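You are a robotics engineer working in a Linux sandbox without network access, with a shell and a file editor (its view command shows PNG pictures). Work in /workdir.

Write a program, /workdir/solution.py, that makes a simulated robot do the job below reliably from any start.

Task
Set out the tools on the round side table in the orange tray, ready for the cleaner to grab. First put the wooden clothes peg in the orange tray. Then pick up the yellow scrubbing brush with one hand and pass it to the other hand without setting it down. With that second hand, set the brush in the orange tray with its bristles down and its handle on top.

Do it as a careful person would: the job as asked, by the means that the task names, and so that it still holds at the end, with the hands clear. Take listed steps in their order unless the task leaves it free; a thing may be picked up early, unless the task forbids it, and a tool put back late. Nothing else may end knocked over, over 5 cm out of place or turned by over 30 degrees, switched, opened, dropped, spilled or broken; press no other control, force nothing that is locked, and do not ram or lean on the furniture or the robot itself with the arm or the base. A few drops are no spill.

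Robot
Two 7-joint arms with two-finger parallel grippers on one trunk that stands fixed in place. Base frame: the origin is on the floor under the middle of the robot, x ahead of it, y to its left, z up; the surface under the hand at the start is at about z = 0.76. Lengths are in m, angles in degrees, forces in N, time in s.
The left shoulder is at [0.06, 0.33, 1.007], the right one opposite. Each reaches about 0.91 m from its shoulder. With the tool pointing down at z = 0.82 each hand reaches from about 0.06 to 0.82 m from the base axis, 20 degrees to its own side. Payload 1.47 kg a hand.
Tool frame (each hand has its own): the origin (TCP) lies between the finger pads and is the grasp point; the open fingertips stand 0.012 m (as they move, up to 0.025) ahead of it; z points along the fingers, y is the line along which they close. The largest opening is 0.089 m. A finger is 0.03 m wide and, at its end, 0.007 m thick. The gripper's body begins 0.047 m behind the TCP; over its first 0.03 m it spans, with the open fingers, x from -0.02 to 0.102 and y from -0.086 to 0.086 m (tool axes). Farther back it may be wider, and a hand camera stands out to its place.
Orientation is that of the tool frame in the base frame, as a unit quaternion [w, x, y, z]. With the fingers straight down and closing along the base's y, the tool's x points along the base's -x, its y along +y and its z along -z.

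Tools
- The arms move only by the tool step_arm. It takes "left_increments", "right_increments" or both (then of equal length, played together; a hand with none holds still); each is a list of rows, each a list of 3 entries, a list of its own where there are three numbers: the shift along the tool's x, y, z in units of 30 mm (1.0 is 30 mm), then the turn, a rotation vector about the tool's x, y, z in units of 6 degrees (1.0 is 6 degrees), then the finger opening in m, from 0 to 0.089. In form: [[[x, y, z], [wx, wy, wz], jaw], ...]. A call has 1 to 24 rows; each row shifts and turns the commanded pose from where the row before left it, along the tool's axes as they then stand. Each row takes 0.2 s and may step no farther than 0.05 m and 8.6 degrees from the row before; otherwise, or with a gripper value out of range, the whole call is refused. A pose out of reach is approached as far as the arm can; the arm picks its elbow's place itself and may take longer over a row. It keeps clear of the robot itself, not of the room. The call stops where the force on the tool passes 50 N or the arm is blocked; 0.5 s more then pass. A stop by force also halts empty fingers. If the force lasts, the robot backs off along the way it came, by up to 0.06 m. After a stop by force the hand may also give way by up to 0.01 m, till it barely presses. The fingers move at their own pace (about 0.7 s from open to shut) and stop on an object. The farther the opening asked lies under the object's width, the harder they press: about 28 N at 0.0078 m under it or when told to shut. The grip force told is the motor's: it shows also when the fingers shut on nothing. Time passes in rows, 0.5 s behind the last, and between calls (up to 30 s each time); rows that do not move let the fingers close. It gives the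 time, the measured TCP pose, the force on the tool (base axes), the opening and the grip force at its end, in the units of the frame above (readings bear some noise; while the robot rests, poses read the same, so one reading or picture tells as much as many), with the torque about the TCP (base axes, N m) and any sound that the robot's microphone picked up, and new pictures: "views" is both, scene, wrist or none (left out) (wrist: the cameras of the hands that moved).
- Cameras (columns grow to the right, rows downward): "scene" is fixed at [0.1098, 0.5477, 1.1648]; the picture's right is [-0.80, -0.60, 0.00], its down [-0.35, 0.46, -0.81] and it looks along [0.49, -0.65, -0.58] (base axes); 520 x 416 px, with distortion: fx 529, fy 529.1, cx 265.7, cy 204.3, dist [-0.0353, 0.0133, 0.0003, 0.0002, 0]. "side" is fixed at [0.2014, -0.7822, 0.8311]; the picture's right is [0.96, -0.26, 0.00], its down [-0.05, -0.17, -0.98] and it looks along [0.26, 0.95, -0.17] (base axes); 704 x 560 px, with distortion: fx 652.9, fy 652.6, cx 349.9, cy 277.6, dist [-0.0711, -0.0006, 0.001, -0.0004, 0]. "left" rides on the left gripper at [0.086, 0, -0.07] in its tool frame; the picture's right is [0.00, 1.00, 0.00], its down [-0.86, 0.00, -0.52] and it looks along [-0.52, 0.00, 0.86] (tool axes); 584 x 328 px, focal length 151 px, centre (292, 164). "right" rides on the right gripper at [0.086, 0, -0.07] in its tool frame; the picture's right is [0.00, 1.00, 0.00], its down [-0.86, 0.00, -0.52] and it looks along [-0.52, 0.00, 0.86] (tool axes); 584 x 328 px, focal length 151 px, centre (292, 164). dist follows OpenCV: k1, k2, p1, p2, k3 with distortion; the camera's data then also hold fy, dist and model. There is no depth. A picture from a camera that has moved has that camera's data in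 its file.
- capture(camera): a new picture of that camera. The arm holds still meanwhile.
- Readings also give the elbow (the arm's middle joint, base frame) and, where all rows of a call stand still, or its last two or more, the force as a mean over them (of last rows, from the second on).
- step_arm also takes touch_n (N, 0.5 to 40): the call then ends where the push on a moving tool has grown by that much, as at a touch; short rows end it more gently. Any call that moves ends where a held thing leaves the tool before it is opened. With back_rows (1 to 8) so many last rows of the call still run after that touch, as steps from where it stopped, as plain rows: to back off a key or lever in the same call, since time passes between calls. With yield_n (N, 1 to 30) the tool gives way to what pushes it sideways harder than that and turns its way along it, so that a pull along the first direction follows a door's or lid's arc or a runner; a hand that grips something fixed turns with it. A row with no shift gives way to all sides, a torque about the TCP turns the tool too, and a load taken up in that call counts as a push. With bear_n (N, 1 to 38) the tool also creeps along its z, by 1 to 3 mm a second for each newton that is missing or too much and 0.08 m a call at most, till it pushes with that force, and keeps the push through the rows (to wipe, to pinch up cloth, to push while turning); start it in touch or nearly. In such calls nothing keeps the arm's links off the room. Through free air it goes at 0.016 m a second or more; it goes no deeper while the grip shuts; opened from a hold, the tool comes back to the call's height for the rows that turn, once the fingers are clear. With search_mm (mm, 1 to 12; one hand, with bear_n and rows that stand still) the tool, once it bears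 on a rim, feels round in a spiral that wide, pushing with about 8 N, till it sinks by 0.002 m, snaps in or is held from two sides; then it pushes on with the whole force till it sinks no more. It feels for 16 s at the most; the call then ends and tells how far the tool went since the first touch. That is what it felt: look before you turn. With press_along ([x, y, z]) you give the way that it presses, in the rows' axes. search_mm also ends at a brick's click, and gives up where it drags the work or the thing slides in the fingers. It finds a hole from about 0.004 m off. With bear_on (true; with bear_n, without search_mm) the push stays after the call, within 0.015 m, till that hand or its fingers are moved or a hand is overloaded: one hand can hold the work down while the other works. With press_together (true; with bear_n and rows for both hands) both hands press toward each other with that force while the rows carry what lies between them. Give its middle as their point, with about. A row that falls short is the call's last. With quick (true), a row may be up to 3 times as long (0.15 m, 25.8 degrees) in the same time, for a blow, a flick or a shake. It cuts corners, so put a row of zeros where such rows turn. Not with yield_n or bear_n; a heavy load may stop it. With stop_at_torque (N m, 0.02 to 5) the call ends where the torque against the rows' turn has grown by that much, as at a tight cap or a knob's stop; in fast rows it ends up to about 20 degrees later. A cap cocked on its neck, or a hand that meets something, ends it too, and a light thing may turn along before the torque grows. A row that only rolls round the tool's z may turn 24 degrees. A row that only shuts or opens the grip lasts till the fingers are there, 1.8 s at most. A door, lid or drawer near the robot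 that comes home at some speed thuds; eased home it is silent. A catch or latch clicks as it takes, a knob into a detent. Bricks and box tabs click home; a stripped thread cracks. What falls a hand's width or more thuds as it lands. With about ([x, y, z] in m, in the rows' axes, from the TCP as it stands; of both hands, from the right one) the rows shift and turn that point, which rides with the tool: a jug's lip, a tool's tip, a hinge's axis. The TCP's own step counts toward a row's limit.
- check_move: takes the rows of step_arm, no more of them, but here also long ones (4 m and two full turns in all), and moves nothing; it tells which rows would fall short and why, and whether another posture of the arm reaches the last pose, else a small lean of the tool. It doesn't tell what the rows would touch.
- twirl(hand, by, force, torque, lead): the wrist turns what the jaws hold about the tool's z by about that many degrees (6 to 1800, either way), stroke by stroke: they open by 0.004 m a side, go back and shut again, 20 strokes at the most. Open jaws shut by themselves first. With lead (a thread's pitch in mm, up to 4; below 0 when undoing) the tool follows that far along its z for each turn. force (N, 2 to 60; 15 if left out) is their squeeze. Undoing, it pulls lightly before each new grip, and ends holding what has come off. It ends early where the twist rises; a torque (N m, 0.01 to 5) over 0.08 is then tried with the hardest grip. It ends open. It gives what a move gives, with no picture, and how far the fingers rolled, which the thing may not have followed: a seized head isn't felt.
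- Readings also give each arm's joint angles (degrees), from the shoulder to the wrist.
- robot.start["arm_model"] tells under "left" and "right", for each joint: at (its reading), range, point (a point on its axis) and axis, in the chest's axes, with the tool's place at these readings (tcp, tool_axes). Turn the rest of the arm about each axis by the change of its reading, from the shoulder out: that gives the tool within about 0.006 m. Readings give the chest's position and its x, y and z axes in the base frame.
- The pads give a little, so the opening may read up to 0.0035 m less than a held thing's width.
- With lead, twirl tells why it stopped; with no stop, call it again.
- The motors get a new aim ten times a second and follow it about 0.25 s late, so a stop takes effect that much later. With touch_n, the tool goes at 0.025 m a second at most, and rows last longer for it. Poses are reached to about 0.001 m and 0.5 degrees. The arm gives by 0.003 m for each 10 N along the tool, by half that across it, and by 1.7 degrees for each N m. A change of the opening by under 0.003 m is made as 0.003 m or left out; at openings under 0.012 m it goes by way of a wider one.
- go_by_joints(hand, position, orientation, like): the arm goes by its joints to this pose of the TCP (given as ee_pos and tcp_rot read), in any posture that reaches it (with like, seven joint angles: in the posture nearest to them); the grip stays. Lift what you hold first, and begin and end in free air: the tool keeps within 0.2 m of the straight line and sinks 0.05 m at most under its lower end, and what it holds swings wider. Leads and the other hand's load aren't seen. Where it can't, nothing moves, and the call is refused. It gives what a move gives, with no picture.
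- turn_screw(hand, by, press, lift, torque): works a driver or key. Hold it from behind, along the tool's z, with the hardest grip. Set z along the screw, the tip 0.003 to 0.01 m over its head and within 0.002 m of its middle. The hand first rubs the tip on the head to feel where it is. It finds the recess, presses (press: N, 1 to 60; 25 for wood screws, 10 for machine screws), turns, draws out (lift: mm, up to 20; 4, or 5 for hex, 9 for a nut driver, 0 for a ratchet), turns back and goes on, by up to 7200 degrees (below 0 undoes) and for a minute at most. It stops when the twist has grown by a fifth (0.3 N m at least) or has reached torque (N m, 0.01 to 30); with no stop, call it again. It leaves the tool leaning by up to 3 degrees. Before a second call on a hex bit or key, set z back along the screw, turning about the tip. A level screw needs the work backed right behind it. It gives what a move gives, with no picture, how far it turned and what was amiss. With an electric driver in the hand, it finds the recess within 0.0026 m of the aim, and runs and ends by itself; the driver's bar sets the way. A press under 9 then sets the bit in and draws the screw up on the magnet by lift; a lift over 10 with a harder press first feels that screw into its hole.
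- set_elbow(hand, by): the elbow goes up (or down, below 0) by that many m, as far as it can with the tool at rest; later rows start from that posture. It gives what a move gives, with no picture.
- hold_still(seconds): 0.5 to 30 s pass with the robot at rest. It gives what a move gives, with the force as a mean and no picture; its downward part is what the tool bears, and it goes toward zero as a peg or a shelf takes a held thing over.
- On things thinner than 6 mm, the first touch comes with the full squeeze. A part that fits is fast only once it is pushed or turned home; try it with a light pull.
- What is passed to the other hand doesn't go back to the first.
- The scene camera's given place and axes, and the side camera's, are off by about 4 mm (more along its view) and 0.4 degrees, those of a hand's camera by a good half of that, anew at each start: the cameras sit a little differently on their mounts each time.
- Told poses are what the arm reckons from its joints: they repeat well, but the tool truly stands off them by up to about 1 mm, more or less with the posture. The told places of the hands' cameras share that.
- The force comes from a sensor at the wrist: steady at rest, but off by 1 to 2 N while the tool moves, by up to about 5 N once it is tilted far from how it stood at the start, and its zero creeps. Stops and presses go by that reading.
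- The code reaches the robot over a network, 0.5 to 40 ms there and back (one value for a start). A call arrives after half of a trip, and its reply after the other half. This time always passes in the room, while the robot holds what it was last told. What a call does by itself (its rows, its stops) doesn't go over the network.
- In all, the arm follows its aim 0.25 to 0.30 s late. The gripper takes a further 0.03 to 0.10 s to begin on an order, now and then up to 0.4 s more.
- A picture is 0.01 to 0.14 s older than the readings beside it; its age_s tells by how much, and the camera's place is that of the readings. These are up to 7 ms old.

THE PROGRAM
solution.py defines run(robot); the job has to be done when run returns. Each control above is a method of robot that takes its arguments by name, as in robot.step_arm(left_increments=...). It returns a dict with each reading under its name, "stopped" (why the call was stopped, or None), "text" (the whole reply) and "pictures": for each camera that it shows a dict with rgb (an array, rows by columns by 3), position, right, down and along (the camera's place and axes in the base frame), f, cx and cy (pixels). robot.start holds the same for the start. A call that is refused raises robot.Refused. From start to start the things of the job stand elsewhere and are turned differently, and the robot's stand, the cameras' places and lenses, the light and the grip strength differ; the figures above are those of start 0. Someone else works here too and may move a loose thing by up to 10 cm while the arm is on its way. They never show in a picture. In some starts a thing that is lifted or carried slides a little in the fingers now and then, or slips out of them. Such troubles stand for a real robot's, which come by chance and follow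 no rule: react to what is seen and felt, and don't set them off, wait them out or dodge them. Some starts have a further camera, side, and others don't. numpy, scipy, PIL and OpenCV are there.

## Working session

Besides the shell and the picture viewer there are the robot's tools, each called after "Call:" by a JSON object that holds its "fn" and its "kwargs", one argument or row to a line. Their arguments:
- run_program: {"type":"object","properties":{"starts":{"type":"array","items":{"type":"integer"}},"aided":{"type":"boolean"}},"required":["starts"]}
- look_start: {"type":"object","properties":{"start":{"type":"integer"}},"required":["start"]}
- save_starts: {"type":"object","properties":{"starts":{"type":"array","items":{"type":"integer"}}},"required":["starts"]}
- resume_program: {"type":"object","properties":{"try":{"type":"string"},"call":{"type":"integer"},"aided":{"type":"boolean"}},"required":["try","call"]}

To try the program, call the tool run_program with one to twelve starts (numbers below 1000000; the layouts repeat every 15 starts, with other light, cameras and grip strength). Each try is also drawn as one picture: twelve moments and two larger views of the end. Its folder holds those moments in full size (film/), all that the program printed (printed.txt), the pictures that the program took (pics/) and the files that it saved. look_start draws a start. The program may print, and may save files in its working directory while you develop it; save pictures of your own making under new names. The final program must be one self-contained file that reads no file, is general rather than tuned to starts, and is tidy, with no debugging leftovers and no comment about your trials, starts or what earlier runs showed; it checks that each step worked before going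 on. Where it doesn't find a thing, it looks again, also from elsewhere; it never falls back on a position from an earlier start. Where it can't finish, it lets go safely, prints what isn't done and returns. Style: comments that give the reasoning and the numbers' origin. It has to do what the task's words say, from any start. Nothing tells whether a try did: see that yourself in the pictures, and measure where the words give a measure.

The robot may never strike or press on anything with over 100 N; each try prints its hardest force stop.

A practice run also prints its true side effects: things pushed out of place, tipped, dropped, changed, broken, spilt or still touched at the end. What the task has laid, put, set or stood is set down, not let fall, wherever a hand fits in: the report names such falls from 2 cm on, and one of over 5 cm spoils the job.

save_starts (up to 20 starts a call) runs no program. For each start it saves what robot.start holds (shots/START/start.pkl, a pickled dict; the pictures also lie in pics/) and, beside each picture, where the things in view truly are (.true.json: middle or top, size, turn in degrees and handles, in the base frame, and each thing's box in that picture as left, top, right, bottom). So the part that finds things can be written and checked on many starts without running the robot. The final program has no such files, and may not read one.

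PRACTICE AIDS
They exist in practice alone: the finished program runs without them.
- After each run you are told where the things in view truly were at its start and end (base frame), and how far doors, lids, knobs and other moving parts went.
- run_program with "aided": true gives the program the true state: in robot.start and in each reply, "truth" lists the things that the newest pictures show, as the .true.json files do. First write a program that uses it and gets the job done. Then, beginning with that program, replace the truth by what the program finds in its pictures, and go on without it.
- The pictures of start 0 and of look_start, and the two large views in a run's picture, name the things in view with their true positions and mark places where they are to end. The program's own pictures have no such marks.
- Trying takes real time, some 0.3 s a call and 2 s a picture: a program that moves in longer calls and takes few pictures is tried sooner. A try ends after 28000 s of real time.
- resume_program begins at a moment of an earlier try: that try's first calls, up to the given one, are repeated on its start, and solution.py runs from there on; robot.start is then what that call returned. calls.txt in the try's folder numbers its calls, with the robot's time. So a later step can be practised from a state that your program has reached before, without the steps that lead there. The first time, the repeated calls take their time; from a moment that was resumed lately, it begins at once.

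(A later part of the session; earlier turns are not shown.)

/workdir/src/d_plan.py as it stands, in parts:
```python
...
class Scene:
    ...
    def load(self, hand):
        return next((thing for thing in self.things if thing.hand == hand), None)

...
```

```bash
cd /workdir && cat src/e_job.py; cat dev/hooks.py dev/summ.py dev/vw.py dev/build.sh
```

```text
# ---------------------------------------------------------------------------
# Grips and places
# ---------------------------------------------------------------------------
HOVER = 0.09            # a grip is entered from this far back, where the camera has the whole thing in view
CARRY = 0.04            # loads stay low, so that one that slips out doesn't fall far
GRIP_OFFSET = 0.025     # from the handle's middle: the first hand leaves room for the second
MEETING_YAW = 235       # at the hand-over the brush points from the tray's side to the right arm's


def grip_dock(cost, R, point, jaw):
    return Dock(cost, Pose(point - HOVER * R[:, 2], R), Pose(point, R), jaw)


def turn_cost(hand, R, yaw):
    """One for half a turn from this yaw."""
    return abs(wrap(lean_and_yaw(R)[1], WRIST_END[hand]) - wrap(yaw, WRIST_END[hand])) / 180


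def peg_grips(hand, peg, yaw_now):
    """Across the peg where the fingers fit beside it, else from end to end."""
    across = [(0.5 * (offset != 0) + 0.5 * (jaw < 0.04), 0, offset, jaw, PEG_W)
              for offset in (0, -0.015, 0.015) for jaw in (0.04, 0.028)]
    for (cost, skew, offset, jaw, width), side, pitch in product(
            across + [(2.0, 90, 0, 0.089, PEG_L)], (0, 180), (0, -10, 10, -20, 20, -30, 30, -40, -50, -60)):
        R = down(peg.yaw() + skew + side, pitch)
        # A leaning hand pinches with the lower corner of its 0.03 wide pads, which
        # is to end 2.5 mm over the ground once they have closed.
        pinch = R @ (0.011 * np.sign(pitch) * ramp(abs(pitch), 0, 25), 0, tip_reach(width) - 0.003)
        corner = R @ (0.015 * np.sign(pitch), 0, tip_reach(width))
        point = peg((offset, 0, 0)) - (*pinch[:2], corner[2] + PEG_H / 2 - 0.0025)
        yield grip_dock(cost + abs(pitch) / 20 + turn_cost(hand, R, yaw_now), R, point, jaw)


def first_grips(brush):
    """The right hand takes one half of the handle, with its camera and its lean to that end."""
    for end, pitch, roll, jaw in product((1, -1), (15, 25, 35, 45, 60, 5), (0, 15, -15, 30, -30, 45, -45), (0.06, 0.045)):
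        R = brush.R @ down(90 - 90 * end, pitch, roll)
        cost = abs(pitch - 15) / 20 + abs(roll) / 8 + (jaw < 0.06) + turn_cost("right", R, MEETING_YAW)
        yield grip_dock(cost, R, brush(BAR + (end * GRIP_OFFSET, 0, 0)), jaw)


def held_end(hold):
    """Which end of the brush the holding hand's camera is at: 1 for the nose."""
    return np.sign(hold.R[0, 0])


def meetings(table, hold, jaw):
    """The brush level and low over the open part of the table, between the tray and the counter."""
    for x, y, rise, twist in product((-0.135, -0.16, -0.11), (-0.065, -0.04, -0.09), (0, 0.03, 0.08), (0, -15, -30, 12)):
        yaw = MEETING_YAW + twist + 90 - 90 * held_end(hold)
        pose = flat_pose(table[0] + x, table[1] + y, TABLE_Z + CARRY + rise, yaw) @ hold.inverse()
        yield Dock(40 * np.hypot(x + 0.135, y + 0.065) + 50 * rise + abs(twist) / 10, pose, pose, jaw)


def second_grips(brush, hold):
    """The left hand takes the other half. It leans far back with its camera on top, so that
    the two hands make a V. The pads are 0.03 wide; 0.055 and more apart they don't meet."""
    end = held_end(hold)
    taken = end * (hold.inverse().p - BAR)[0]
    for gap, pitch in product((0.060, 0.055, 0.066), (55, 48, 62, 70)):
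        if gap - taken < 0.054:         # the handle's end
            R = brush.R @ down(90 - 90 * end, -pitch)
            yield grip_dock(100 * abs(gap - 0.060) + abs(pitch - 55) / 15, R,
                            brush(BAR + (end * (taken - gap), 0, 0)), 0.06)


def middle_grips(hand, brush, yaw_now):
    """For a brush that has already been passed on."""
    for side, offset, pitch, roll, jaw in product((0, 180), (0, -0.025, 0.025), (0, -15, 15, -30, 30, -45, -60),
                                                  (0, 20, -20, 40, -40), (0.06, 0.045)):
        R = brush.R @ down(side, pitch, roll)
        cost = 20 * abs(offset) + abs(pitch) / 20 + abs(roll) / 8 + (jaw < 0.06) + turn_cost(hand, R, yaw_now)
        yield grip_dock(cost, R, brush(BAR + (offset, 0, 0)), jaw)


def release_jaw(thing):
    return min(thing.width + 0.02, 0.089)


def place_dock(cost, thing, pose, rise):
    goal = pose @ thing.hold.inverse()
    return Dock(cost, goal.moved(rise * UP), goal, release_jaw(thing))


def tray_places(scene, thing, yaw_now):
    """The peg goes along the tray's long side that the bottle is on, at the other end.
    That leaves the rest of the floor to the brush."""
    tray = scene.tray
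    side = (1, 1) if scene.bottle is None else np.sign(tray.local(scene.bottle)[:2])
    best, z = ((-0.045, 0.055), PEG_H / 2) if thing is scene.peg else ((0, -0.025), 0)
    for dx, dy, skew in product(np.arange(-3, 4) * 0.012, np.arange(-3, 4) * 0.01, range(0, 360, 15)):
        x, y, _ = tray((*(np.multiply(best, side) + (dx, dy)), 0))
        dock = place_dock(0, thing, flat_pose(x, y, FLOOR_Z + z, tray.yaw() + skew), TRAY_H + 0.015)
        yield dock._replace(cost=50 * np.hypot(dx, dy) + abs(wrap(skew, -90, 180)) / 30
                            + 3 * turn_cost(thing.hand, dock.goal.R, yaw_now))


def table_places(scene, thing):
    """Any free place on the table, the nearer the better."""
    now = scene.pose_of(thing)
    for x, y, _ in grid(scene.table, 0.18, 0.03, 0).reshape(-1, 3):
        if np.hypot(x - scene.table[0], y - scene.table[1]) < 0.19:
            z = ground_under((x, y, 0), scene.tray) + (PEG_H / 2 if thing is scene.peg else 0)
            yield place_dock(10 * np.hypot(x - now.p[0], y - now.p[1]), thing, flat_pose(x, y, z, now.yaw()), 0.03)


# ---------------------------------------------------------------------------
# The job
# ---------------------------------------------------------------------------
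# Out of the other hand's way and over the counter's height, with the cameras facing the table.
REST = {"left": Pose((0.45, 0.29, 0.84), down(165)), "right": Pose((0.45, -0.29, 0.84), down(205))}
# Further places to look from: (x, y, z) from the middle of the table's top, yaw and pitch.
LOOKOUTS = (((-0.14, 0.00, 0.20), 180, 0), ((-0.10, 0.13, 0.22), 150, 0), ((-0.17, -0.07, 0.17), 140, 25),
            ((-0.05, 0.16, 0.27), 215, 0), ((-0.20, 0.00, 0.22), 30, 0))
SETBACKS = 5


class Job:
    def __init__(self, robot):
        self.arms = Arms(robot)
        self.scene = Scene(self.arms)
        self.mover = Mover(self.arms, self.scene)
        self.passed, self.setbacks = False, 0

    def yaw(self, hand):
        return lean_and_yaw(self.arms.tool(hand).R)[1]

    def get_ready(self):
        """Finds the table. Till then the hands keep over the counter's height, where the air is free."""
        arms = self.arms
        for hand in HANDS:
            start = arms.tool(hand)
            high = start.moved(max(REST[hand].p[2] - start.p[2], 0) * UP)
            arms.follow(hand, glide(start, high) + glide(high, REST[hand], WRIST_END[hand]))
        for shift in ((0, 0, 0), (0.1, -0.1, 0.05), (-0.05, -0.15, 0.1)):
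            if any(shift):
                arms.follow("left", glide(arms.tool("left"), REST["left"].moved(shift)))
            self.scene.look(*HANDS)
            if self.scene.tray is not None:
                return
            self.scene.table = None
        raise Setback("the table with the tray isn't in view")

    def park(self, hand):
        if np.linalg.norm(self.arms.tool(hand).p - REST[hand].p) > 0.01:
            self.mover.travel(hand, REST[hand], REST[hand].moved((-0.06, 0, 0.06)))

    def find(self, hand, thing):
        """Looks for a lying thing from one lookout after another, beginning with a new one after a setback."""
        for k in range(len(LOOKOUTS)):
            offset, yaw, pitch = LOOKOUTS[(self.setbacks // 2 + k) % len(LOOKOUTS)]
            pose = Pose(self.scene.table + offset, down(yaw, pitch))
            try:
                self.mover.travel(hand, pose, pose.moved(0.08 * UP))
            except Setback:
                continue
            self.scene.look(*HANDS)
            if thing.seen:
                return
        raise Setback(f"the {thing.name} isn't in view")

    def check_loads(self):
        """A thing that has slipped out lets the fingers shut."""
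        for thing in self.scene.things:
            if thing.hand and self.arms.width(thing.hand) < 0.5 * min(thing.width, 0.02):
                thing.hand, thing.pose, thing.seen = None, None, False
                raise Setback(f"the {thing.name} slipped out")

    @contextmanager
    def inside(self, hand, dock):
        """After a setback between a dock's entry and its goal, the hand goes back the way it came."""
        try:
            yield
        except Setback:
            if not self.scene.load(hand) and self.arms.jaw[hand] < dock.jaw:
                self.arms.grip(hand, dock.jaw)
            self.arms.follow(hand, glide(self.arms.tool(hand), dock.entry))
            raise

    def feel_in(self, hand, goal):
        """Goes the last of the way slowly. The force reading wanders by 2 N; at twice that it stops."""
        self.arms.follow(hand, glide(self.arms.tool(hand), goal, step=0.005), touch_n=4)
        if np.linalg.norm(self.arms.tool(hand).p - goal.p) > 0.004:
            raise Setback(f"the {hand} hand met something on its way in")

    def close_on(self, hand, thing, width):
        self.arms.grip(hand, 0.0)
        if abs(self.arms.width(hand) - width) > 0.006:
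            raise Setback(f"the {hand} hand missed the {thing.name}")

    def grips(self, hand, thing):
        if thing is self.scene.peg:
            return peg_grips(hand, thing.pose, self.yaw(hand))
        return middle_grips(hand, thing.pose, self.yaw(hand)) if self.passed else first_grips(thing.pose)

    def pick(self, hand, thing):
        arms, scene = self.arms, self.scene
        self.park(other(hand))
        self.find(hand, thing)
        from_afar = thing.pose
        self.mover.approach(hand, self.grips(hand, thing))
        scene.look(hand)
        if not thing.seen or not alike(thing.pose, from_afar, 0.015, 15):
            raise Setback(f"the {thing.name} isn't where it was")
        dock = self.mover.approach(hand, self.grips(hand, thing))       # the same, set right by the closer look
        arms.grip(hand, dock.jaw)
        with self.inside(hand, dock):
            # It is looked at once more before the fingers pass its sides, and before they close.
            for pose in (dock.goal.moved(-0.04 * dock.goal.R[:, 2]), dock.goal):
                self.feel_in(hand, pose)
                if not scene.still_there(hand, thing):
                    raise Setback(f"the {thing.name} has moved")
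            self.close_on(hand, thing, BAR_W if thing is scene.brush else PEG_L if dock.jaw > PEG_L else PEG_W)
        thing.hand, thing.hold, thing.width = hand, arms.tool(hand).inverse() @ thing.pose, arms.width(hand)
        arms.follow(hand, glide(arms.tool(hand), arms.tool(hand).moved(0.012 * UP)))

    def pass_brush(self):
        arms, scene, brush = self.arms, self.scene, self.scene.brush
        scene.look(*HANDS)
        self.mover.approach("right", meetings(scene.table, brush.hold, brush.width))
        self.check_loads()
        arms.grip("left", 0.06)
        # It may have slid on the way, so the left hand aims anew from each look.
        for _ in range(2):
            scene.look(*HANDS)
            dock = self.mover.approach("left", second_grips(scene.pose_of(brush), brush.hold))
            self.check_loads()
        with self.inside("left", dock):
            self.feel_in("left", dock.goal)
            self.check_loads()
            self.close_on("left", brush, BAR_W)
        brush.hold = arms.tool("left").inverse() @ scene.pose_of(brush)
        brush.hand, brush.width, self.passed = "left", arms.width("left"), True
        self.let_go("right", 0.06)

    def let_go(self, hand, jaw):
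        self.arms.grip(hand, jaw)
        aim = self.arms.tool(hand)
        self.arms.follow(hand, glide(aim, aim.moved(-HOVER * aim.R[:, 2])))

    def set_down(self, thing, places):
        """Lowers the thing till the ground bears it, and lets go."""
        arms, hand = self.arms, thing.hand
        for _ in range(2):
            self.scene.look(*HANDS)
            dock = self.mover.approach(hand, places())
            self.check_loads()
        with self.inside(hand, dock):
            # Short rows keep the push small. A thing that hangs askew touches early, and
            # is pushed a little harder to lay it flat.
            for newtons in (3, 8):
                arms.follow(hand, glide(arms.tool(hand), dock.goal.moved(-0.012 * UP), step=0.003), touch_n=newtons)
                self.check_loads()
                if arms.tool(hand).p[2] < dock.goal.p[2] + 0.005:
                    break
            if arms.tool(hand).p[2] > dock.goal.p[2] + 0.018:
                raise Setback(f"the {thing.name} met something over the ground")
        thing.pose, thing.hand = self.scene.pose_of(thing), None
        self.let_go(hand, dock.jaw)

    def lies_in_tray(self, thing):
        ends = self.scene.tray.local(thing.pose([(-0.03, 0, 0), (0.03, 0, 0)]))
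        return thing.pose.tilt() < 15 and (box_distance(ends[:, :2], TRAY_FLOOR) < 0.003).all()

    def put_in_tray(self, thing):
        hand = thing.hand
        self.park(other(hand))
        self.check_loads()
        self.set_down(thing, lambda: tray_places(self.scene, thing, self.yaw(hand)))
        thing.placed = True

    def step(self):
        """Does what comes next; False when all is done."""
        scene = self.scene
        if scene.tray is None:
            self.get_ready()
        self.check_loads()
        for thing in scene.things:
            if thing.placed and not thing.checked:
                scene.look(*HANDS)
                if not thing.seen:
                    self.find("left", thing)
                thing.placed = thing.checked = self.lies_in_tray(thing)
        thing = next((thing for thing in scene.things if not thing.placed), None)
        if thing is None:
            return False
        if thing.hand is None:
            self.pick("left" if thing is scene.peg or self.passed else "right", thing)
        elif thing.hand == "right":
            self.pass_brush()
        else:
            self.put_in_tray(thing)
        return True

    def run(self):
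        for _ in range(SETBACKS):
            try:
                while self.step():
                    pass
                break
            except Setback as setback:
                self.setbacks += 1
                print(f"Trying again: {setback}.")
        for hand in HANDS:
            self.park(hand)
        print([(thing.name, thing.placed) for thing in self.scene.things])


def run(robot):
    Job(robot).run()

# ---- dev hooks
import time as _time, pickle as _pk, traceback as _tb
_LOG=open('log.txt','w');_ST={'t':0,'truth':{},'n':0};_SH=[]
def _log(*a): print(f"{_ST['t']:6.1f}",*a,file=_LOG,flush=True)
def _f(p): return 'None' if p is None else f"{(p.p*1000).round().astype(int).tolist()} y{p.yaw():.0f} t{p.tilt():.0f}"
def _tf(p):
    l,y=lean_and_yaw(p.R);return f"{(p.p*1000).round().astype(int).tolist()} y{y%360:.0f} l{np.degrees(np.linalg.norm(l)):.0f}"
def _err(name,p):
    t=_ST['truth'].get(name)
    if t is None or p is None:return _f(p)
    c=p((0,0,.042)) if 'brush' in name else p.p
    return f"err{((c-t['centre'])*1000).round().astype(int).tolist()} y{wrap(p.yaw()-t['yaw'],*((-180,360) if 'brush' in name else (-90,180))):.0f} t{p.tilt():.0f}/{t['tilt']}"
class _Rob:
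    def __init__(s,r): s.r=r;s.start=r.start;s.Refused=r.Refused;s.note(r.start)
    def note(s,d):
        _ST['t']=d.get('t',_ST['t'])
        for t in d.get('truth',[]):
            if t['name'] in('clothes peg','scrubbing brush','plastic tray','spray bottle'):_ST['truth'][t['name']]=t
    def __getattr__(s,n):
        def call(**k):
            d=getattr(s.r,n)(**k);s.note(d);_ST['n']+=1
            if n=='check_move':
                if 'every row is in reach' not in d['text']:_log('  check',d['text'][:260])
            elif n!='capture':
                h='left' if 'left_increments' in k or k.get('hand')=='left' else 'right'
                w,*x=d[h+'_tcp_rot'];P=Pose(d[h+'_ee_pos'],Rotation.from_quat([*x,w]).as_matrix())
                snd=[l for l in d['text'].split('\n') if 'sound' in l or 'heard' in l]
                _log(f"  #{_ST['n']}",h[0],len(k.get(h+'_increments',[])),_tf(P),'w',round(d[h+'_grip_width']*1000,1),'F',np.round(d[h+'_wrist_force']).astype(int).tolist(),np.round(d[h+'_joint angles']).astype(int).tolist(),'e',round(d[h+'_elbow'][2],2),(d['stopped'] or '')[:130],*snd)
            return d
        return call
def _wrapf(name,fmt):
    f=globals()[name]
    def g(*a,**k):
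        r=f(*a,**k);_log('   ',name,''.join(v.hand[0] for v in a[0]),fmt(r,a));return r
    globals()[name]=g
_wrapf('find_peg',lambda r,a:f"{_err('clothes peg',r[0])} s{r[1]:.2f}")
_wrapf('find_brush',lambda r,a:f"{_err('scrubbing brush',r[0])} m{r[1]:.2f}")
_wrapf('refit_brush',lambda r,a:f"{_err('scrubbing brush',r[0])} m{r[1]:.2f}")
_wrapf('find_held_brush',lambda r,a:f"{_err('scrubbing brush',a[1]@r[0])} m{r[1]:.2f} was {_err('scrubbing brush',a[1]@a[2])}")
_wrapf('find_tray',lambda r,a:'same' if len(a)>2 and r is a[2] else _err('plastic tray',r))
_wrapf('find_bottle',lambda r,a:r if r is None else _err('spray bottle',Pose(r)))
_wrapf('find_table',lambda r,a:r)
def _wrapm(cls,name):
    f=getattr(cls,name)
    def g(s,*a,**k):
        _log(name,*[getattr(x,'name',x) for x in a if isinstance(x,(str,Thing))])
        try:return f(s,*a,**k)
        except Setback as e:_log('SETBACK',e);raise
    setattr(cls,name,g)
for _n in('pick','pass_brush','put_in_tray'):_wrapm(Job,_n)
_ap=Mover.approach
def _approach(s,hand,docks):
    t=_time.process_time();d=_ap(s,hand,docks)
    _log('  dock',hand[0],f"c{d.cost:.1f}",_tf(d.goal),'jaw',round(d.jaw,3),'room',round(1000*s.clearance(hand,[d.entry,*glide(d.entry,d.goal)],s.body(hand,d.jaw))),f"cpu{_time.process_time()-t:.1f}");return d
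Mover.approach=_approach
_vw=Scene.views
def _views(s,*hands):
    pics={};pf=s.arms.picture
    def pic(h):pics[h]=pf(h);return pics[h]
    s.arms.picture=pic;v=_vw(s,*hands);del s.arms.picture
    rd={k:x for k,x in s.arms.reading.items() if k not in('pictures','text','truth')}
    P=lambda p:None if p is None else (p.p,p.R)
    _SH.append(dict(rd,pictures=pics,truth=dict(_ST['truth']),gains=dict(s.gains),table=s.table,tray=P(s.tray),things=[(t.hand,P(t.hold),P(t.pose)) for t in s.things]))
    _log('  view',len(_SH)-1);return v
Scene.views=_views
_run=run
def run(robot):
    try:_run(_Rob(robot))
    finally:_pk.dump(_SH,open('views.pkl','wb'))
import sys,glob,re
for d in sorted(glob.glob(f'runs/{sys.argv[1]}*'),key=lambda d:(d[:8],int(d.split('start')[1]))):
    try:L=open(d+'/log.txt').read().split('\n')
    except OSError:continue
    out=[];stage=''
    for l in L:
        w=l.split()
        if len(w)<2:continue
        if w[1] in('pick','pass_brush','put_in_tray'):stage=w[1][:4]+(w[-1][0] if w[1]!='pass_brush' else '')
        if w[1]=='SETBACK':out.append(f"[{w[0]} {' '.join(w[2:])}]")
        if w[1]=='check':out.append(f"chk@{w[0]}")
        if 'stopped' in l and 'as much as' not in l and 'changed by' not in l and w[1][0]=='#':out.append(f"STOP@{w[0]}")
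        if 'sound' in l or 'heard' in l:out.append(f"snd@{w[0]}")
        m=re.search(r'room (-?\d+)',l)
        if m and int(m[1])<6:out.append(f"room{m[1]}@{stage}")
        m=re.search(r'(find_peg|find_brush|refit_brush|find_held_brush) (\w+) err\[(-?\d+), (-?\d+), (-?\d+)\] y(-?\d+) t(\d+)/(\d+) [sm](-?[\d.]+)',l)
        if m:
            e=max(abs(int(m[k])) for k in(3,4,5));sc=float(m[9]);ok=sc>(.45 if 'peg' in m[1] else .6)
            if ok and (e>7 or abs(int(m[6]))>7 or abs(int(m[7])-int(m[8]))>7):out.append(f"{m[1][5:]}:{e}mm,y{m[6]},t{m[7]}/{m[8]},s{sc}@{w[0]}")
            if not ok and 'brush' in m[1] and stage not in('pickp','put_p'):out.append(f"low {m[1][5:]} {sc}@{w[0]}")
        if 'find_tray' in l and 'same' not in l and stage:out.append('tray '+' '.join(w[3:]))
        if 'find_bottle' in l and ('None' in l or max(map(abs,eval(re.search(r'\[.*?\]',l)[0])[:2]))>6):out.append('bottle '+' '.join(w[3:]))
    print(d[5:],L[-2].split()[0],' '.join(out))
import sys,pickle,glob;sys.path.insert(0,'dev')
exec(''.join(open(f).read() for f in sorted(glob.glob('src/*.py'))))
np.set_printoptions(suppress=True,linewidth=200)
def tool(s,h):
    q=s[h+'_tcp_rot'];return Pose(s[h+'_ee_pos'],Rotation.from_quat([*q[1:],q[0]]).as_matrix())
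def views_of(s):
    rb=hand_shape(s['left_grip_width']).at(tool(s,'left'))+hand_shape(s['right_grip_width']).at(tool(s,'right'))
    return [View(c,p,rb,s['gains'].get(c,(1,1,1))) for c,p in s['pictures'].items()]
def loadrun(r): return pickle.load(open(glob.glob(f'runs/{r}/views.pkl')[0],'rb'))
if __name__=='__main__':
    # vw.py mask name run:view:cam ...
    mask,name=sys.argv[1:3];ims=[]
    for a in sys.argv[3:]:
        r,k,c=a.split(':');s=loadrun(r)[int(k)];v=[v for v in views_of(s) if v.hand[0]==c][0]
        im=np.ascontiguousarray(s['pictures'][v.hand]['rgb'][:,:,2::-1]);m=cv2.cvtColor(np.uint8(getattr(v,mask)*255),cv2.COLOR_GRAY2BGR)
        if name=='all':ims.append(np.hstack([im,m]));continue
        t=[t for n,t in s['truth'].items() if name in n][0];P=np.array(t['centre']);px=v.project(P[None])[0]
        h=max(20,int((.06 if name=='peg' else .12)*v.f/((P-v.origin)@v.axes[2])));f=lambda i:cv2.resize(cv2.getRectSubPix(i,(2*h,2*h),tuple(map(float,px))),(260,260),interpolation=cv2.INTER_CUBIC)
        ims.append(np.vstack([f(im),f(m)]))
    if name=='all':out=np.vstack(ims)
    else:
        while len(ims)>6 and len(ims)%6:ims.append(ims[0]*0)
        out=np.vstack([np.hstack(ims[i:i+6]) for i in range(0,len(ims),6)])
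    cv2.imwrite('dev/m1.png',out)
cd /workdir; if [ "$1" = final ]; then cat src/*.py > solution.py; else cat src/*.py dev/hooks.py > solution.py; fi; python3 -m py_compile solution.py; rm -rf __pycache__
```

```bash
cd /workdir && ls runs runs/011_start1 && cut -c1-220 runs/011_start1/log.txt | head -70; cat dev/lib.py; cat dev/t.py
```

```text
runs:
002_start3
005_start3
006_start18
006_start33
006_start48
006_start63
006_start78
006_start93
007_start3
008_start3
009_start3
010_start3
011_start0
011_start1
011_start10
011_start11
011_start14
011_start2
011_start4
011_start5
011_start6
011_start7
011_start8
011_start9

runs/011_start1:
calls.txt
film
film.png
log.txt
pics
printed.txt
solution.py
views.pkl
   2.0   #1 l 7 [450, 290, 840] y165 l0 w 88.7 F [1, 0, 0] [-34, 32, 54, 111, 148, -53, 21] e 1.24 
   4.1   #2 r 8 [449, -290, 840] y205 l0 w 88.7 F [0, 0, 0] [-90, 22, 96, 142, -32, 46, -176] e 1.28 
   4.1     find_table lr [0.668 0.044 0.521]
   4.1   view 0
   4.1     find_tray lr err[0, 0, -22] y-1 t0/0
   4.1     find_bottle lr err[-5, 1, -72] y-62 t0/0
   4.1     find_brush lr err[0, -6, 0] y-1 t0/0 m0.87
   4.1     find_peg lr err[-2, 1, 0] y-1 t0/0 s0.75
   4.1 pick left peg
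   8.9   #6 l 12 [528, 45, 721] y180 l0 w 88.7 F [0, 0, 0] [16, 71, 40, 57, 137, -65, 53] e 1.06 
   8.9   dock l c0.0 [528, 44, 721] y180 l0 jaw 0.089 room 113 cpu0.1
   8.9   view 1
   8.9     find_tray lr same
   8.9     find_brush lr err[1, -4, 0] y-1 t0/0 m1.00
   8.9     find_peg lr err[0, 0, 0] y-1 t0/0 s0.80
  12.5   #10 l 7 [424, 12, 639] y139 l0 w 88.7 F [0, 0, 0] [18, 68, 41, 85, 126, -48, 38] e 1.08 
  12.5   dock l c0.2 [424, 13, 548] y139 l0 jaw 0.04 room 12 cpu0.1
  12.5   view 2
  12.5     find_tray l same
  12.5     find_brush l err[1, -6, 0] y-2 t0/0 m0.97
  12.5     find_peg l err[-1, 0, 0] y-1 t0/0 s0.84
  14.1   #13 l 1 [423, 14, 638] y139 l0 w 88.7 F [0, 0, 0] [18, 68, 41, 85, 126, -48, 38] e 1.08 
  14.1   dock l c0.0 [423, 13, 548] y139 l0 jaw 0.04 room 12 cpu0.1
  15.2   #14 l 1 [423, 14, 638] y139 l0 w 40.3 F [0, 0, 0] [18, 68, 41, 85, 126, -48, 38] e 1.08 
  17.8   #15 l 10 [421, 13, 588] y139 l0 w 40.3 F [0, 0, 0] [20, 74, 38, 81, 123, -45, 39] e 1.05 
  17.8   view 3
  17.8     find_peg l err[-1, 0, 0] y-1 t0/0 s0.88
  20.0   #17 l 8 [423, 13, 548] y139 l0 w 40.3 F [0, 0, 0] [22, 81, 37, 75, 121, -44, 38] e 1.01 
  20.0   view 4
  20.0     find_peg l err[-1, 1, 0] y-1 t0/0 s0.90
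  21.3   #19 l 1 [423, 13, 549] y139 l0 w 12.4 F [0, 0, 1] [22, 81, 37, 75, 121, -44, 38] e 1.01 
  22.0   #20 l 1 [422, 14, 561] y139 l0 w 12.4 F [0, 0, 0] [22, 78, 38, 77, 121, -44, 39] e 1.02 
  22.0 put_in_tray peg
  22.0   view 5
  22.0     find_tray lr same
  22.0     find_brush lr err[1, -3, 0] y-2 t0/0 m0.96
  22.0   check left hand would fall short: row 12, 13, 14, 15, 16, 17 (row 12: the arm is stretched; short by 0.025 m and 1.0 degrees; another posture of the arm reaches the last pose)
  22.0   check left hand would fall short: row 11, 12, 13, 14, 15, 16, 17 (row 11: the arm is stretched; short by 0.008 m and 0.0 degrees; another posture of the arm reaches the last pose)
  22.0   check left hand would fall short: row 11, 12, 13, 14, 15, 16, 17 (row 11: the arm is stretched; short by 0.02 m and 0.0 degrees; another posture of the arm reaches the last pose)
  22.0   check left hand would fall short: row 12, 13, 14, 15, 16, 17 (row 12: the arm is stretched; short by 0.018 m and 0.0 degrees; another posture of the arm reaches the last pose)
  22.0   check left hand would fall short: row 12, 13, 14, 15, 16, 17 (row 12: the arm is stretched; short by 0.021 m and 0.0 degrees; another posture of the arm reaches the last pose)
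  22.0   check left hand would fall short: row 11, 12, 13, 14, 15, 16, 17 (row 11: the arm is stretched; short by 0.021 m and 1.0 degrees; another posture of the arm reaches the last pose)
  22.0   check left hand would fall short: row 12, 13, 14, 15, 16, 17 (row 12: the arm is stretched; short by 0.018 m and 1.0 degrees; another posture of the arm reaches the last pose)
  22.0   check left hand would fall short: row 11, 12, 13, 14, 15, 16, 17 (row 11: the arm is stretched; short by 0.01 m and 0.0 degrees; another posture of the arm reaches the last pose)
  22.0   check left hand would fall short: row 12, 13, 14, 15, 16, 17 (row 12: the arm is stretched; short by 0.008 m and 0.0 degrees; another posture of the arm reaches the last pose)
  22.0   check left hand would fall short: row 12, 13, 14, 15, 16, 17 (row 12: the arm is stretched; short by 0.012 m and 1.0 degrees; another posture of the arm reaches the last pose)
  22.0   check left hand would fall short: row 11, 12, 13, 14, 15, 16, 17 (row 11: the arm is stretched; short by 0.01 m and 0.0 degrees; another posture of the arm reaches the last pose)
  22.0   check left hand would fall short: row 12, 13, 14, 15, 16, 17 (row 12: the arm is stretched; short by 0.008 m and 0.0 degrees; another posture of the arm reaches the last pose)
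  22.0   check left hand would fall short: row 11, 12, 13, 14, 15, 16, 17 (row 11: the arm is stretched; short by 0.008 m and 1.0 degrees; another posture of the arm reaches the last pose)
  22.0   check left hand would fall short: row 12, 13, 14, 15, 16 (row 12: the arm is stretched; short by 0.025 m and 0.0 degrees; another posture of the arm reaches the last pose)
  22.0   check left hand would fall short: row 13, 14, 15, 16, 17 (row 13: the arm is stretched; short by 0.025 m and 1.0 degrees; another posture of the arm reaches the last pose)
  22.0   check left hand would fall short: row 11, 12, 13, 14, 15, 16 (row 11: the arm is stretched; short by 0.013 m and 0.0 degrees; another posture of the arm reaches the last pose)
  22.0   check left hand would fall short: row 12, 13, 14, 15, 16 (row 12: the arm is stretched; short by 0.013 m and 0.0 degrees; another posture of the arm reaches the last pose)
  22.0   check left hand would fall short: row 11, 12, 13, 14, 15, 16, 17 (row 11: the arm is stretched; short by 0.013 m and 1.0 degrees; another posture of the arm reaches the last pose)
  22.0   check left hand would fall short: row 11, 12, 13, 14, 15, 16 (row 11: the arm is stretched; short by 0.006 m and 0.0 degrees; another posture of the arm reaches the last pose)
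  22.0   check left hand would fall short: row 11, 12, 13, 14, 15, 16, 17 (row 11: the arm is stretched; short by 0.021 m and 2.0 degrees; another posture of the arm reaches the last pose)
  22.0 SETBACK the left hand finds no clear way
  22.0 put_in_tray peg
  22.0   view 6
  22.0     find_tray lr same
  22.0     find_brush lr err[1, -3, 0] y-2 t0/0 m0.99
  22.0   check left hand would fall short: row 12, 13, 14, 15, 16, 17 (row 12: the arm is stretched; short by 0.025 m and 1.0 degrees; another posture of the arm reaches the last pose)
  22.0   check left hand would fall short: row 11, 12, 13, 14, 15, 16, 17 (row 11: the arm is stretched; short by 0.008 m and 0.0 degrees; another posture of the arm reaches the last pose)
  22.0   check left hand would fall short: row 11, 12, 13, 14, 15, 16, 17 (row 11: the arm is stretched; short by 0.02 m and 0.0 degrees; another posture of the arm reaches the last pose)
  22.0   check left hand would fall short: row 12, 13, 14, 15, 16, 17 (row 12: the arm is stretched; short by 0.018 m and 0.0 degrees; another posture of the arm reaches the last pose)
  22.0   check left hand would fall short: row 12, 13, 14, 15, 16, 17 (row 12: the arm is stretched; short by 0.021 m and 0.0 degrees; another posture of the arm reaches the last pose)
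  22.0   check left hand would fall short: row 11, 12, 13, 14, 15, 16, 17 (row 11: the arm is stretched; short by 0.021 m and 1.0 degrees; another posture of the arm reaches the last pose)
  22.0   check left hand would fall short: row 12, 13, 14, 15, 16, 17 (row 12: the arm is stretched; short by 0.018 m and 1.0 degrees; another posture of the arm reaches the last pose)
  22.0   check left hand would fall short: row 11, 12, 13, 14, 15, 16, 17 (row 11: the arm is stretched; short by 0.01 m and 0.0 degrees; another posture of the arm reaches the last pose)
  22.0   check left hand would fall short: row 12, 13, 14, 15, 16, 17 (row 12: the arm is stretched; short by 0.008 m and 0.0 degrees; another posture of the arm reaches the last pose)
import pickle,json,glob,cv2,numpy as np
def load(i):
    s=pickle.load(open(f'/workdir/shots/{i}/start.pkl','rb'))
    T={}
    for f in glob.glob(f'/workdir/shots/{i}/pics/*.true.json'):
        for t in json.load(open(f))['things']: T[t['name']]=t
    if i>=15:T={**load(i%15)[1],**T}
    return s,T
def axes(c): 
    return np.array([c['right'],c['down'],c['along']],float)
def proj(c,P):
    q=(np.asarray(P,float)-c['position'])@axes(c).T
    x=q[...,0]/q[...,2];y=q[...,1]/q[...,2]
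    if 'dist' in c:
        k1,k2,p1,p2,k3=c['dist'];r2=x*x+y*y;k=1+k1*r2+k2*r2*r2+k3*r2**3
        x,y=x*k+2*p1*x*y+p2*(r2+2*x*x),y*k+p1*(r2+2*y*y)+2*p2*x*y
    return np.stack([c['f']*x+c['cx'],c.get('fy',c['f'])*y+c['cy']],-1)
def ray(c,uv):
    K=np.array([[c['f'],0,c['cx']],[0,c.get('fy',c['f']),c['cy']],[0,0,1.]])
    n=cv2.undistortPoints(np.array(uv,float).reshape(-1,1,2),K,np.array(c.get('dist',np.zeros(5)),float)).reshape(-1,2)
    return np.c_[n,np.ones(len(n))]@axes(c)
def onplane(c,uv,z):
    d=ray(c,uv);p=np.array(c['position']);return p+d*((z-p[2])/d[:,2:3])
def plane_view(c,o,ex,ey,w,h,res):
    gx,gy=np.meshgrid(np.arange(w)*res,np.arange(h)*res)
    P=np.array(o)+gx[...,None]*np.array(ex)+gy[...,None]*np.array(ey)
    uv=proj(c,P).astype(np.float32)
    return cv2.remap(np.ascontiguousarray(c['rgb'][:,:,::-1]),uv[...,0],uv[...,1],cv2.INTER_CUBIC)
import sys;sys.path.insert(0,'dev')
exec(open('dev/vw.py').read().split("if __name__")[0])
from lib import load
def side_offset(view, tool, jaw):
    ys=np.arange(-0.075,0.07501,0.00025);zs=tip_reach(jaw)-np.arange(0.003,0.03,0.001)
    y,z=np.meshgrid(ys,zs)
    img=np.log(view.sample(view.val,tool(np.stack([np.full_like(y,0.015),y,z],-1)))+0.03)
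    g=np.gradient(img,axis=1)*(np.abs(np.abs(y)-jaw/2-0.002)<0.018)
    sh=np.arange(-56,57)
    c=np.array([-(g*np.roll(g[:,::-1],s,1)).sum() for s in sh])/(g*g).sum()
    return sh[c.argmax()]*0.00025/2,c.max(),img
E=[];ims=[]
for i in range(60):
    s,T=load(i);s['gains']={};s['pictures']={c:s['pictures'][c] for c in HANDS}
    r=[side_offset(v,tool(s,v.hand),s[v.hand+'_grip_width']) for v in views_of(s)]
    E.append([r[0][0]*1e3,r[0][1],r[1][0]*1e3,r[1][1]])
    if i<6:ims+=[r[0][2],r[1][2]]
E=np.array(E);print(E[:,0].round(1),E[:,2].round(1),np.percentile(E[:,[1,3]],[0,10,50],axis=0).round(2),E.std(0))
for k,s in enumerate(loadrun('008_start3')[:6]):print(k,[np.round(side_offset(v,tool(s,v.hand),s[v.hand+'_grip_width'])[:2],4) for v in views_of(s)])
cv2.imwrite('dev/m1.png',cv2.resize(np.exp(np.vstack(ims))*300,None,fx=1.5,fy=2))
```

```bash
cd /workdir && export OMP_NUM_THREADS=1 && python3 - <<'E'
import pickle,numpy as np
for i in range(60):
    s=pickle.load(open(f'shots/{i}/start.pkl','rb'))
    if i<30: print(i,np.round(s['left_joint angles']).astype(int).tolist(),np.round(s['right_joint angles']).astype(int).tolist(),np.round(s['left_ee_pos'],2).tolist(),np.round(s['right_ee_pos'],2).tolist())
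    else:
        l,r=s['left_joint angles'],s['right_joint angles']
        print(i,'L' if l[5]<0 else 'l' if l[1]<0 else '.', 'R' if r[5]<0 else 'r' if r[1]<0 else '.',end='; ')
print([ (j['range']) for j in s['arm_model']['left']['joints']] if 'joints' in s['arm_model']['left'] else s['arm_model']['left'])
E
```

```text
0 [-33, 23, 39, 118, -20, 46, -162] [-48, 40, 62, 113, -44, 55, -144] [0.57, 0.3, 0.83] [0.58, -0.27, 0.81]
1 [-21, 29, 44, 128, 144, -35, 49] [-32, 31, 49, 123, -36, 42, -139] [0.39, 0.26, 0.76] [0.53, -0.2, 0.78]
2 [-14, 15, 29, 136, -14, 32, -153] [-40, 39, 64, 110, -41, 58, -138] [0.48, 0.21, 0.78] [0.57, -0.2, 0.84]
3 [47, -16, -26, 164, -14, 31, -147] [-2, 28, 29, 121, -22, 37, -138] [0.33, 0.21, 0.8] [0.51, -0.1, 0.77]
4 [-44, 30, 55, 127, -38, 41, -143] [-37, 47, 60, 99, -46, 62, -141] [0.52, 0.25, 0.78] [0.62, -0.22, 0.83]
5 [-15, 24, 28, 109, -14, 51, -159] [-46, 40, 60, 112, -44, 54, -144] [0.59, 0.23, 0.85] [0.58, -0.27, 0.81]
6 [-16, 30, 28, 107, -18, 48, -159] [-13, 16, 36, 140, -20, 29, -140] [0.61, 0.24, 0.82] [0.44, -0.15, 0.76]
7 [-13, 19, 25, 114, -10, 49, -163] [-36, 31, 54, 118, -34, 48, -143] [0.57, 0.24, 0.86] [0.55, -0.21, 0.82]
8 [-22, 24, 33, 109, -17, 51, -160] [-22, 16, 46, 132, -19, 39, -142] [0.59, 0.25, 0.85] [0.47, -0.15, 0.81]
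9 [-49, 34, 60, 111, -35, 56, -152] [-40, 36, 57, 108, -36, 56, -147] [0.59, 0.3, 0.85] [0.59, -0.24, 0.84]
10 [-14, 31, 28, 104, -19, 50, -156] [-54, 44, 63, 115, -49, 54, -144] [0.62, 0.22, 0.82] [0.57, -0.31, 0.8]
11 [-10, 37, 29, 104, -24, 45, -149] [38, -3, -11, 159, -1, 24, -152] [0.61, 0.18, 0.78] [0.35, -0.18, 0.77]
12 [46, -17, -24, 163, -12, 33, -147] [-8, 11, 30, 143, -12, 28, -148] [0.33, 0.21, 0.81] [0.43, -0.17, 0.77]
13 [-51, 28, 59, 128, -36, 43, -147] [-13, 31, 34, 120, -29, 37, -138] [0.52, 0.27, 0.8] [0.53, -0.15, 0.75]
14 [-47, 34, 54, 126, -44, 41, -142] [-27, 15, 44, 146, -25, 26, -141] [0.53, 0.27, 0.76] [0.42, -0.19, 0.75]
15 [-18, 38, 36, 104, -29, 47, -148] [-54, 40, 66, 115, -45, 56, -145] [0.61, 0.2, 0.78] [0.57, -0.29, 0.82]
16 [-34, 23, 40, 117, -20, 47, -161] [-42, 30, 63, 118, -34, 53, -140] [0.57, 0.29, 0.83] [0.54, -0.19, 0.85]
17 [-26, 30, 40, 103, -23, 55, -156] [-10, 16, 30, 143, -20, 24, -142] [0.61, 0.24, 0.86] [0.43, -0.18, 0.75]
18 [-43, 8, 54, 154, -18, 22, -152] [-1, 35, 28, 106, -22, 45, -141] [0.39, 0.24, 0.75] [0.57, -0.1, 0.78]
19 [-33, 24, 40, 117, -21, 47, -161] [-13, 13, 34, 143, -16, 28, -145] [0.57, 0.29, 0.83] [0.43, -0.17, 0.77]
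20 [-27, 51, 45, 97, 135, -52, 37] [-49, 40, 62, 113, -43, 55, -145] [0.52, 0.32, 0.75] [0.58, -0.27, 0.82]
21 [-47, 36, 54, 124, -45, 43, -143] [-42, 40, 63, 112, -44, 56, -138] [0.54, 0.28, 0.76] [0.57, -0.21, 0.83]
22 [-22, 32, 38, 105, -25, 51, -152] [1, 19, 26, 135, -18, 28, -139] [0.6, 0.21, 0.83] [0.45, -0.12, 0.76]
23 [-22, 28, 30, 109, -18, 48, -163] [-15, 33, 39, 112, -28, 45, -140] [0.6, 0.29, 0.82] [0.56, -0.14, 0.79]
24 [-20, 28, 36, 105, -20, 54, -155] [-40, 35, 57, 108, -35, 56, -147] [0.6, 0.22, 0.86] [0.59, -0.24, 0.85]
25 [-44, 50, 59, 108, -54, 55, -138] [-59, 34, 71, 132, -46, 46, -136] [0.59, 0.26, 0.77] [0.49, -0.25, 0.8]
26 [-35, 22, 47, 117, -21, 50, -156] [-23, 24, 41, 124, -25, 40, -145] [0.56, 0.25, 0.85] [0.52, -0.19, 0.79]
27 [-28, 22, 37, 114, -18, 49, -162] [-12, 22, 38, 118, -18, 46, -144] [0.58, 0.27, 0.85] [0.52, -0.13, 0.83]
28 [-25, 13, 40, 148, -22, 23, -145] [-36, 46, 60, 102, -46, 60, -139] [0.41, 0.21, 0.75] [0.61, -0.21, 0.82]
29 [-47, 46, 54, 112, -51, 49, -145] [-38, 38, 51, 113, -40, 48, -144] [0.58, 0.31, 0.75] [0.58, -0.25, 0.79]
30 . .; 31 . .; 32 . .; 33 l .; 34 . .; 35 l .; 36 . .; 37 . .; 38 l .; 39 . .; 40 . .; 41 . r; 42 l .; 43 . .; 44 . .; 45 . .; 46 l .; 47 . .; 48 . .; 49 . .; 50 . .; 51 l r; 52 l .; 53 . .; 54 . .; 55 . .; 56 . .; 57 . .; 58 l .; 59 . .; {'at': [-12.88, 18.07, 22.91, 114.81, -9.22, 48.8, -164.87], 'range': [[-175.0, 175.0], [-116.0, 118.0], [-175.0, 175.0], [-3.0, 181.0], [-175.0, 175.0], [-95.0, 178.0], [-175.0, 175.0]], 'point': [[0.06, 0.33, 0.0], [0.06, 0.33, 0.0], [0.1486, 0.3503, 0.2785], [0.198, 0.3406, 0.2635], [0.4987, 0.2722, 0.0957], [0.4987, 0.2722, 0.0957], [0.5722, 0.2524, -0.0013]], 'axis': [[0.0, 0.0, -1.0], [-0.223, 0.9748, 0.0], [-0.3024, -0.0692, -0.9507], [0.1554, 0.9804, -0.1208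], [-0.7268, 0.1963, 0.6582], [0.2606, 0.9654, -0.0002], [-0.0006, 0.0003, 1.0]], 'slides': [False, False, False, False, False, False, False], 'tcp': [0.5723, 0.2523, -0.1511], 'tool_axes': [[-1.0, -0.0005, -0.0006], [-0.0005, 1.0, -0.0003], [0.0006, -0.0003, -1.0]]}
```

View /workdir/runs/011_start2/film.png

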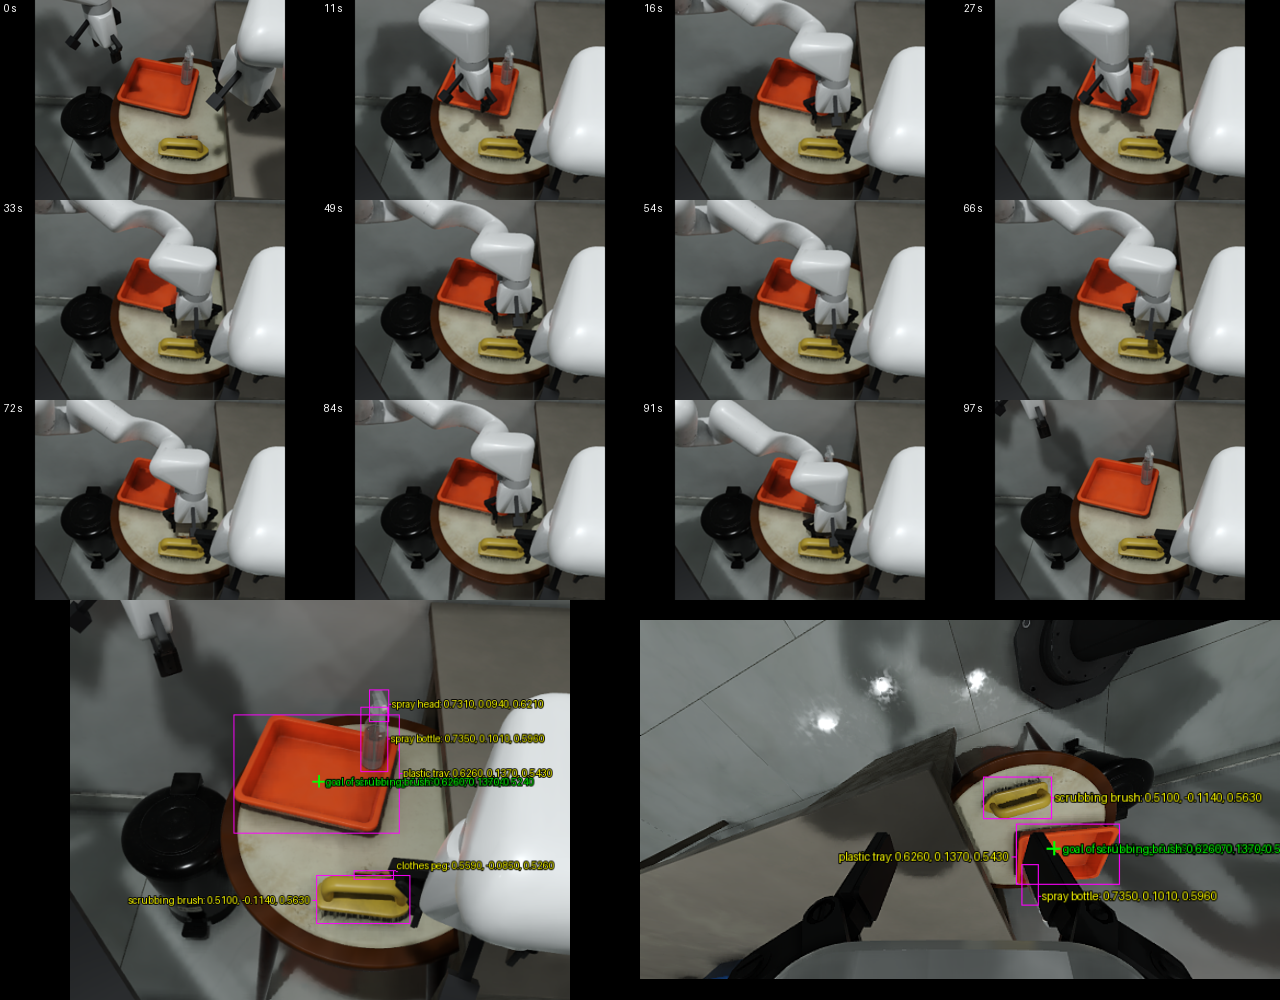

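```bash
cd /workdir && cut -c1-200 runs/011_start2/log.txt | head -50
```

```text
   3.2   #1 l 7 [449, 290, 840] y165 l0 w 88.8 F [0, 0, 0] [-84, 52, 95, 138, -59, 66, -146] e 1.19 
   5.4   #2 r 8 [449, -290, 840] y205 l1 w 88.8 F [0, 0, 0] [-88, 35, 95, 140, -46, 53, -165] e 1.25 
   5.4     find_table lr [0.636 0.008 0.521]
   5.4   view 0
   5.4     find_tray lr err[-1, 7, -22] y-0 t0/0
   5.4     find_bottle lr err[-7, 2, -72] y-62 t0/0
   5.4     find_brush lr err[1, 1, 0] y-1 t0/0 m0.81
   5.4     find_peg lr err[-42, -134, 0] y9 t0/0 s0.25
   5.4 pick left peg
   9.6   #6 l 13 [496, 8, 721] y180 l0 w 88.8 F [0, 0, 0] [-16, 62, 62, 106, -67, 58, -105] e 1.12 
   9.6   dock l c0.0 [496, 8, 721] y180 l0 jaw 0.089 room 106 cpu0.1
   9.6   view 1
   9.6     find_tray lr same
   9.6     find_brush lr err[2, 2, 0] y-1 t0/0 m0.92
   9.6     find_peg lr err[6, -4, 0] y0 t0/0 s0.77
  13.9   #10 l 13 [574, -78, 633] y232 l10 w 88.8 F [0, 0, 0] [5, 82, 53, 67, -55, 56, -72] e 1.01 
  13.9   dock l c2.8 [563, -90, 544] y231 l10 jaw 0.089 room 2 cpu0.3
  13.9   view 2
  13.9     find_tray l same
  13.9     find_brush l err[2, 1, 0] y0 t0/0 m1.00
  13.9     find_peg l err[4, -1, 0] y-1 t0/0 s0.85
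  15.6   #13 l 1 [572, -76, 633] y230 l10 w 88.8 F [0, 0, 0] [4, 82, 53, 68, -55, 56, -73] e 1.02 
  15.6   dock l c2.5 [562, -88, 544] y230 l10 jaw 0.089 room 4 cpu0.3
  16.4   #14 l 1 [572, -76, 633] y230 l10 w 88.8 F [0, 0, 0] [4, 82, 53, 68, -55, 56, -73] e 1.02 
  19.1   #15 l 11 [566, -83, 584] y230 l10 w 88.8 F [0, 0, 0] [8, 89, 52, 62, -57, 54, -74] e 0.98 
  19.1   view 3
  19.1     find_peg l err[1, 1, 0] y-1 t0/0 s0.90
  21.6   #17 l 9 [560, -87, 543] y230 l10 w 88.8 F [0, 0, 0] [11, 94, 51, 55, -56, 53, -76] e 0.95 
  21.6   view 4
  21.6     find_peg l err[12, -5, 0] y-11 t0/0 s0.00
  23.1   #19 l 4 [572, -75, 632] y230 l10 w 88.8 F [0, 0, 0] [4, 83, 54, 67, -56, 57, -73] e 1.01 
  23.1 SETBACK the peg has moved
  23.1 pick left peg
  26.3   #21 l 13 [495, 6, 721] y180 l0 w 88.8 F [0, 0, 0] [-16, 62, 62, 106, -67, 58, -103] e 1.12 
  26.3   dock l c0.0 [496, 8, 721] y180 l0 jaw 0.089 room 106 cpu0.1
  26.3   view 5
  26.3     find_tray lr same
  26.3     find_brush lr err[2, 2, 0] y-1 t0/0 m0.93
  26.3     find_peg lr err[6, -4, 0] y-0 t0/0 s0.75
  30.4   #25 l 13 [574, -78, 632] y231 l10 w 88.8 F [0, 0, 0] [5, 83, 53, 66, -54, 58, -73] e 1.01 
  30.4   dock l c2.8 [564, -90, 544] y231 l10 jaw 0.089 room 2 cpu0.3
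  30.4   view 6
  30.4     find_tray l same
  30.4     find_brush l err[4, 0, 0] y0 t0/0 m0.99
  30.4     find_peg l err[3, 0, 0] y-0 t0/0 s0.87
  32.3   #28 l 2 [563, -85, 632] y231 l0 w 88.8 F [0, 0, 0] [10, 79, 49, 69, -62, 58, -63] e 1.03 
  32.3   dock l c2.0 [562, -85, 542] y231 l0 jaw 0.089 room 3 cpu0.3
  33.0   #29 l 1 [563, -86, 632] y231 l0 w 88.8 F [0, 0, 0] [10, 79, 50, 69, -62, 58, -63] e 1.03 
  35.8   #30 l 11 [562, -85, 581] y231 l0 w 88.8 F [0, 0, 0] [13, 85, 47, 63, -62, 55, -64] e 0.99 
  35.8   view 7
```

```bash
cd /workdir && export OMP_NUM_THREADS=1 && python3 dev/vw.py wood peg 011_start2:1:l 011_start2:2:l 011_start2:3:l 011_start2:4:l 011_start2:8:l 011_start2:12:l && cp dev/m1.png dev/m2.png && python3 dev/vw.py wood all 011_start2:4:l 011_start2:8:l
```

```text
(no output)
```

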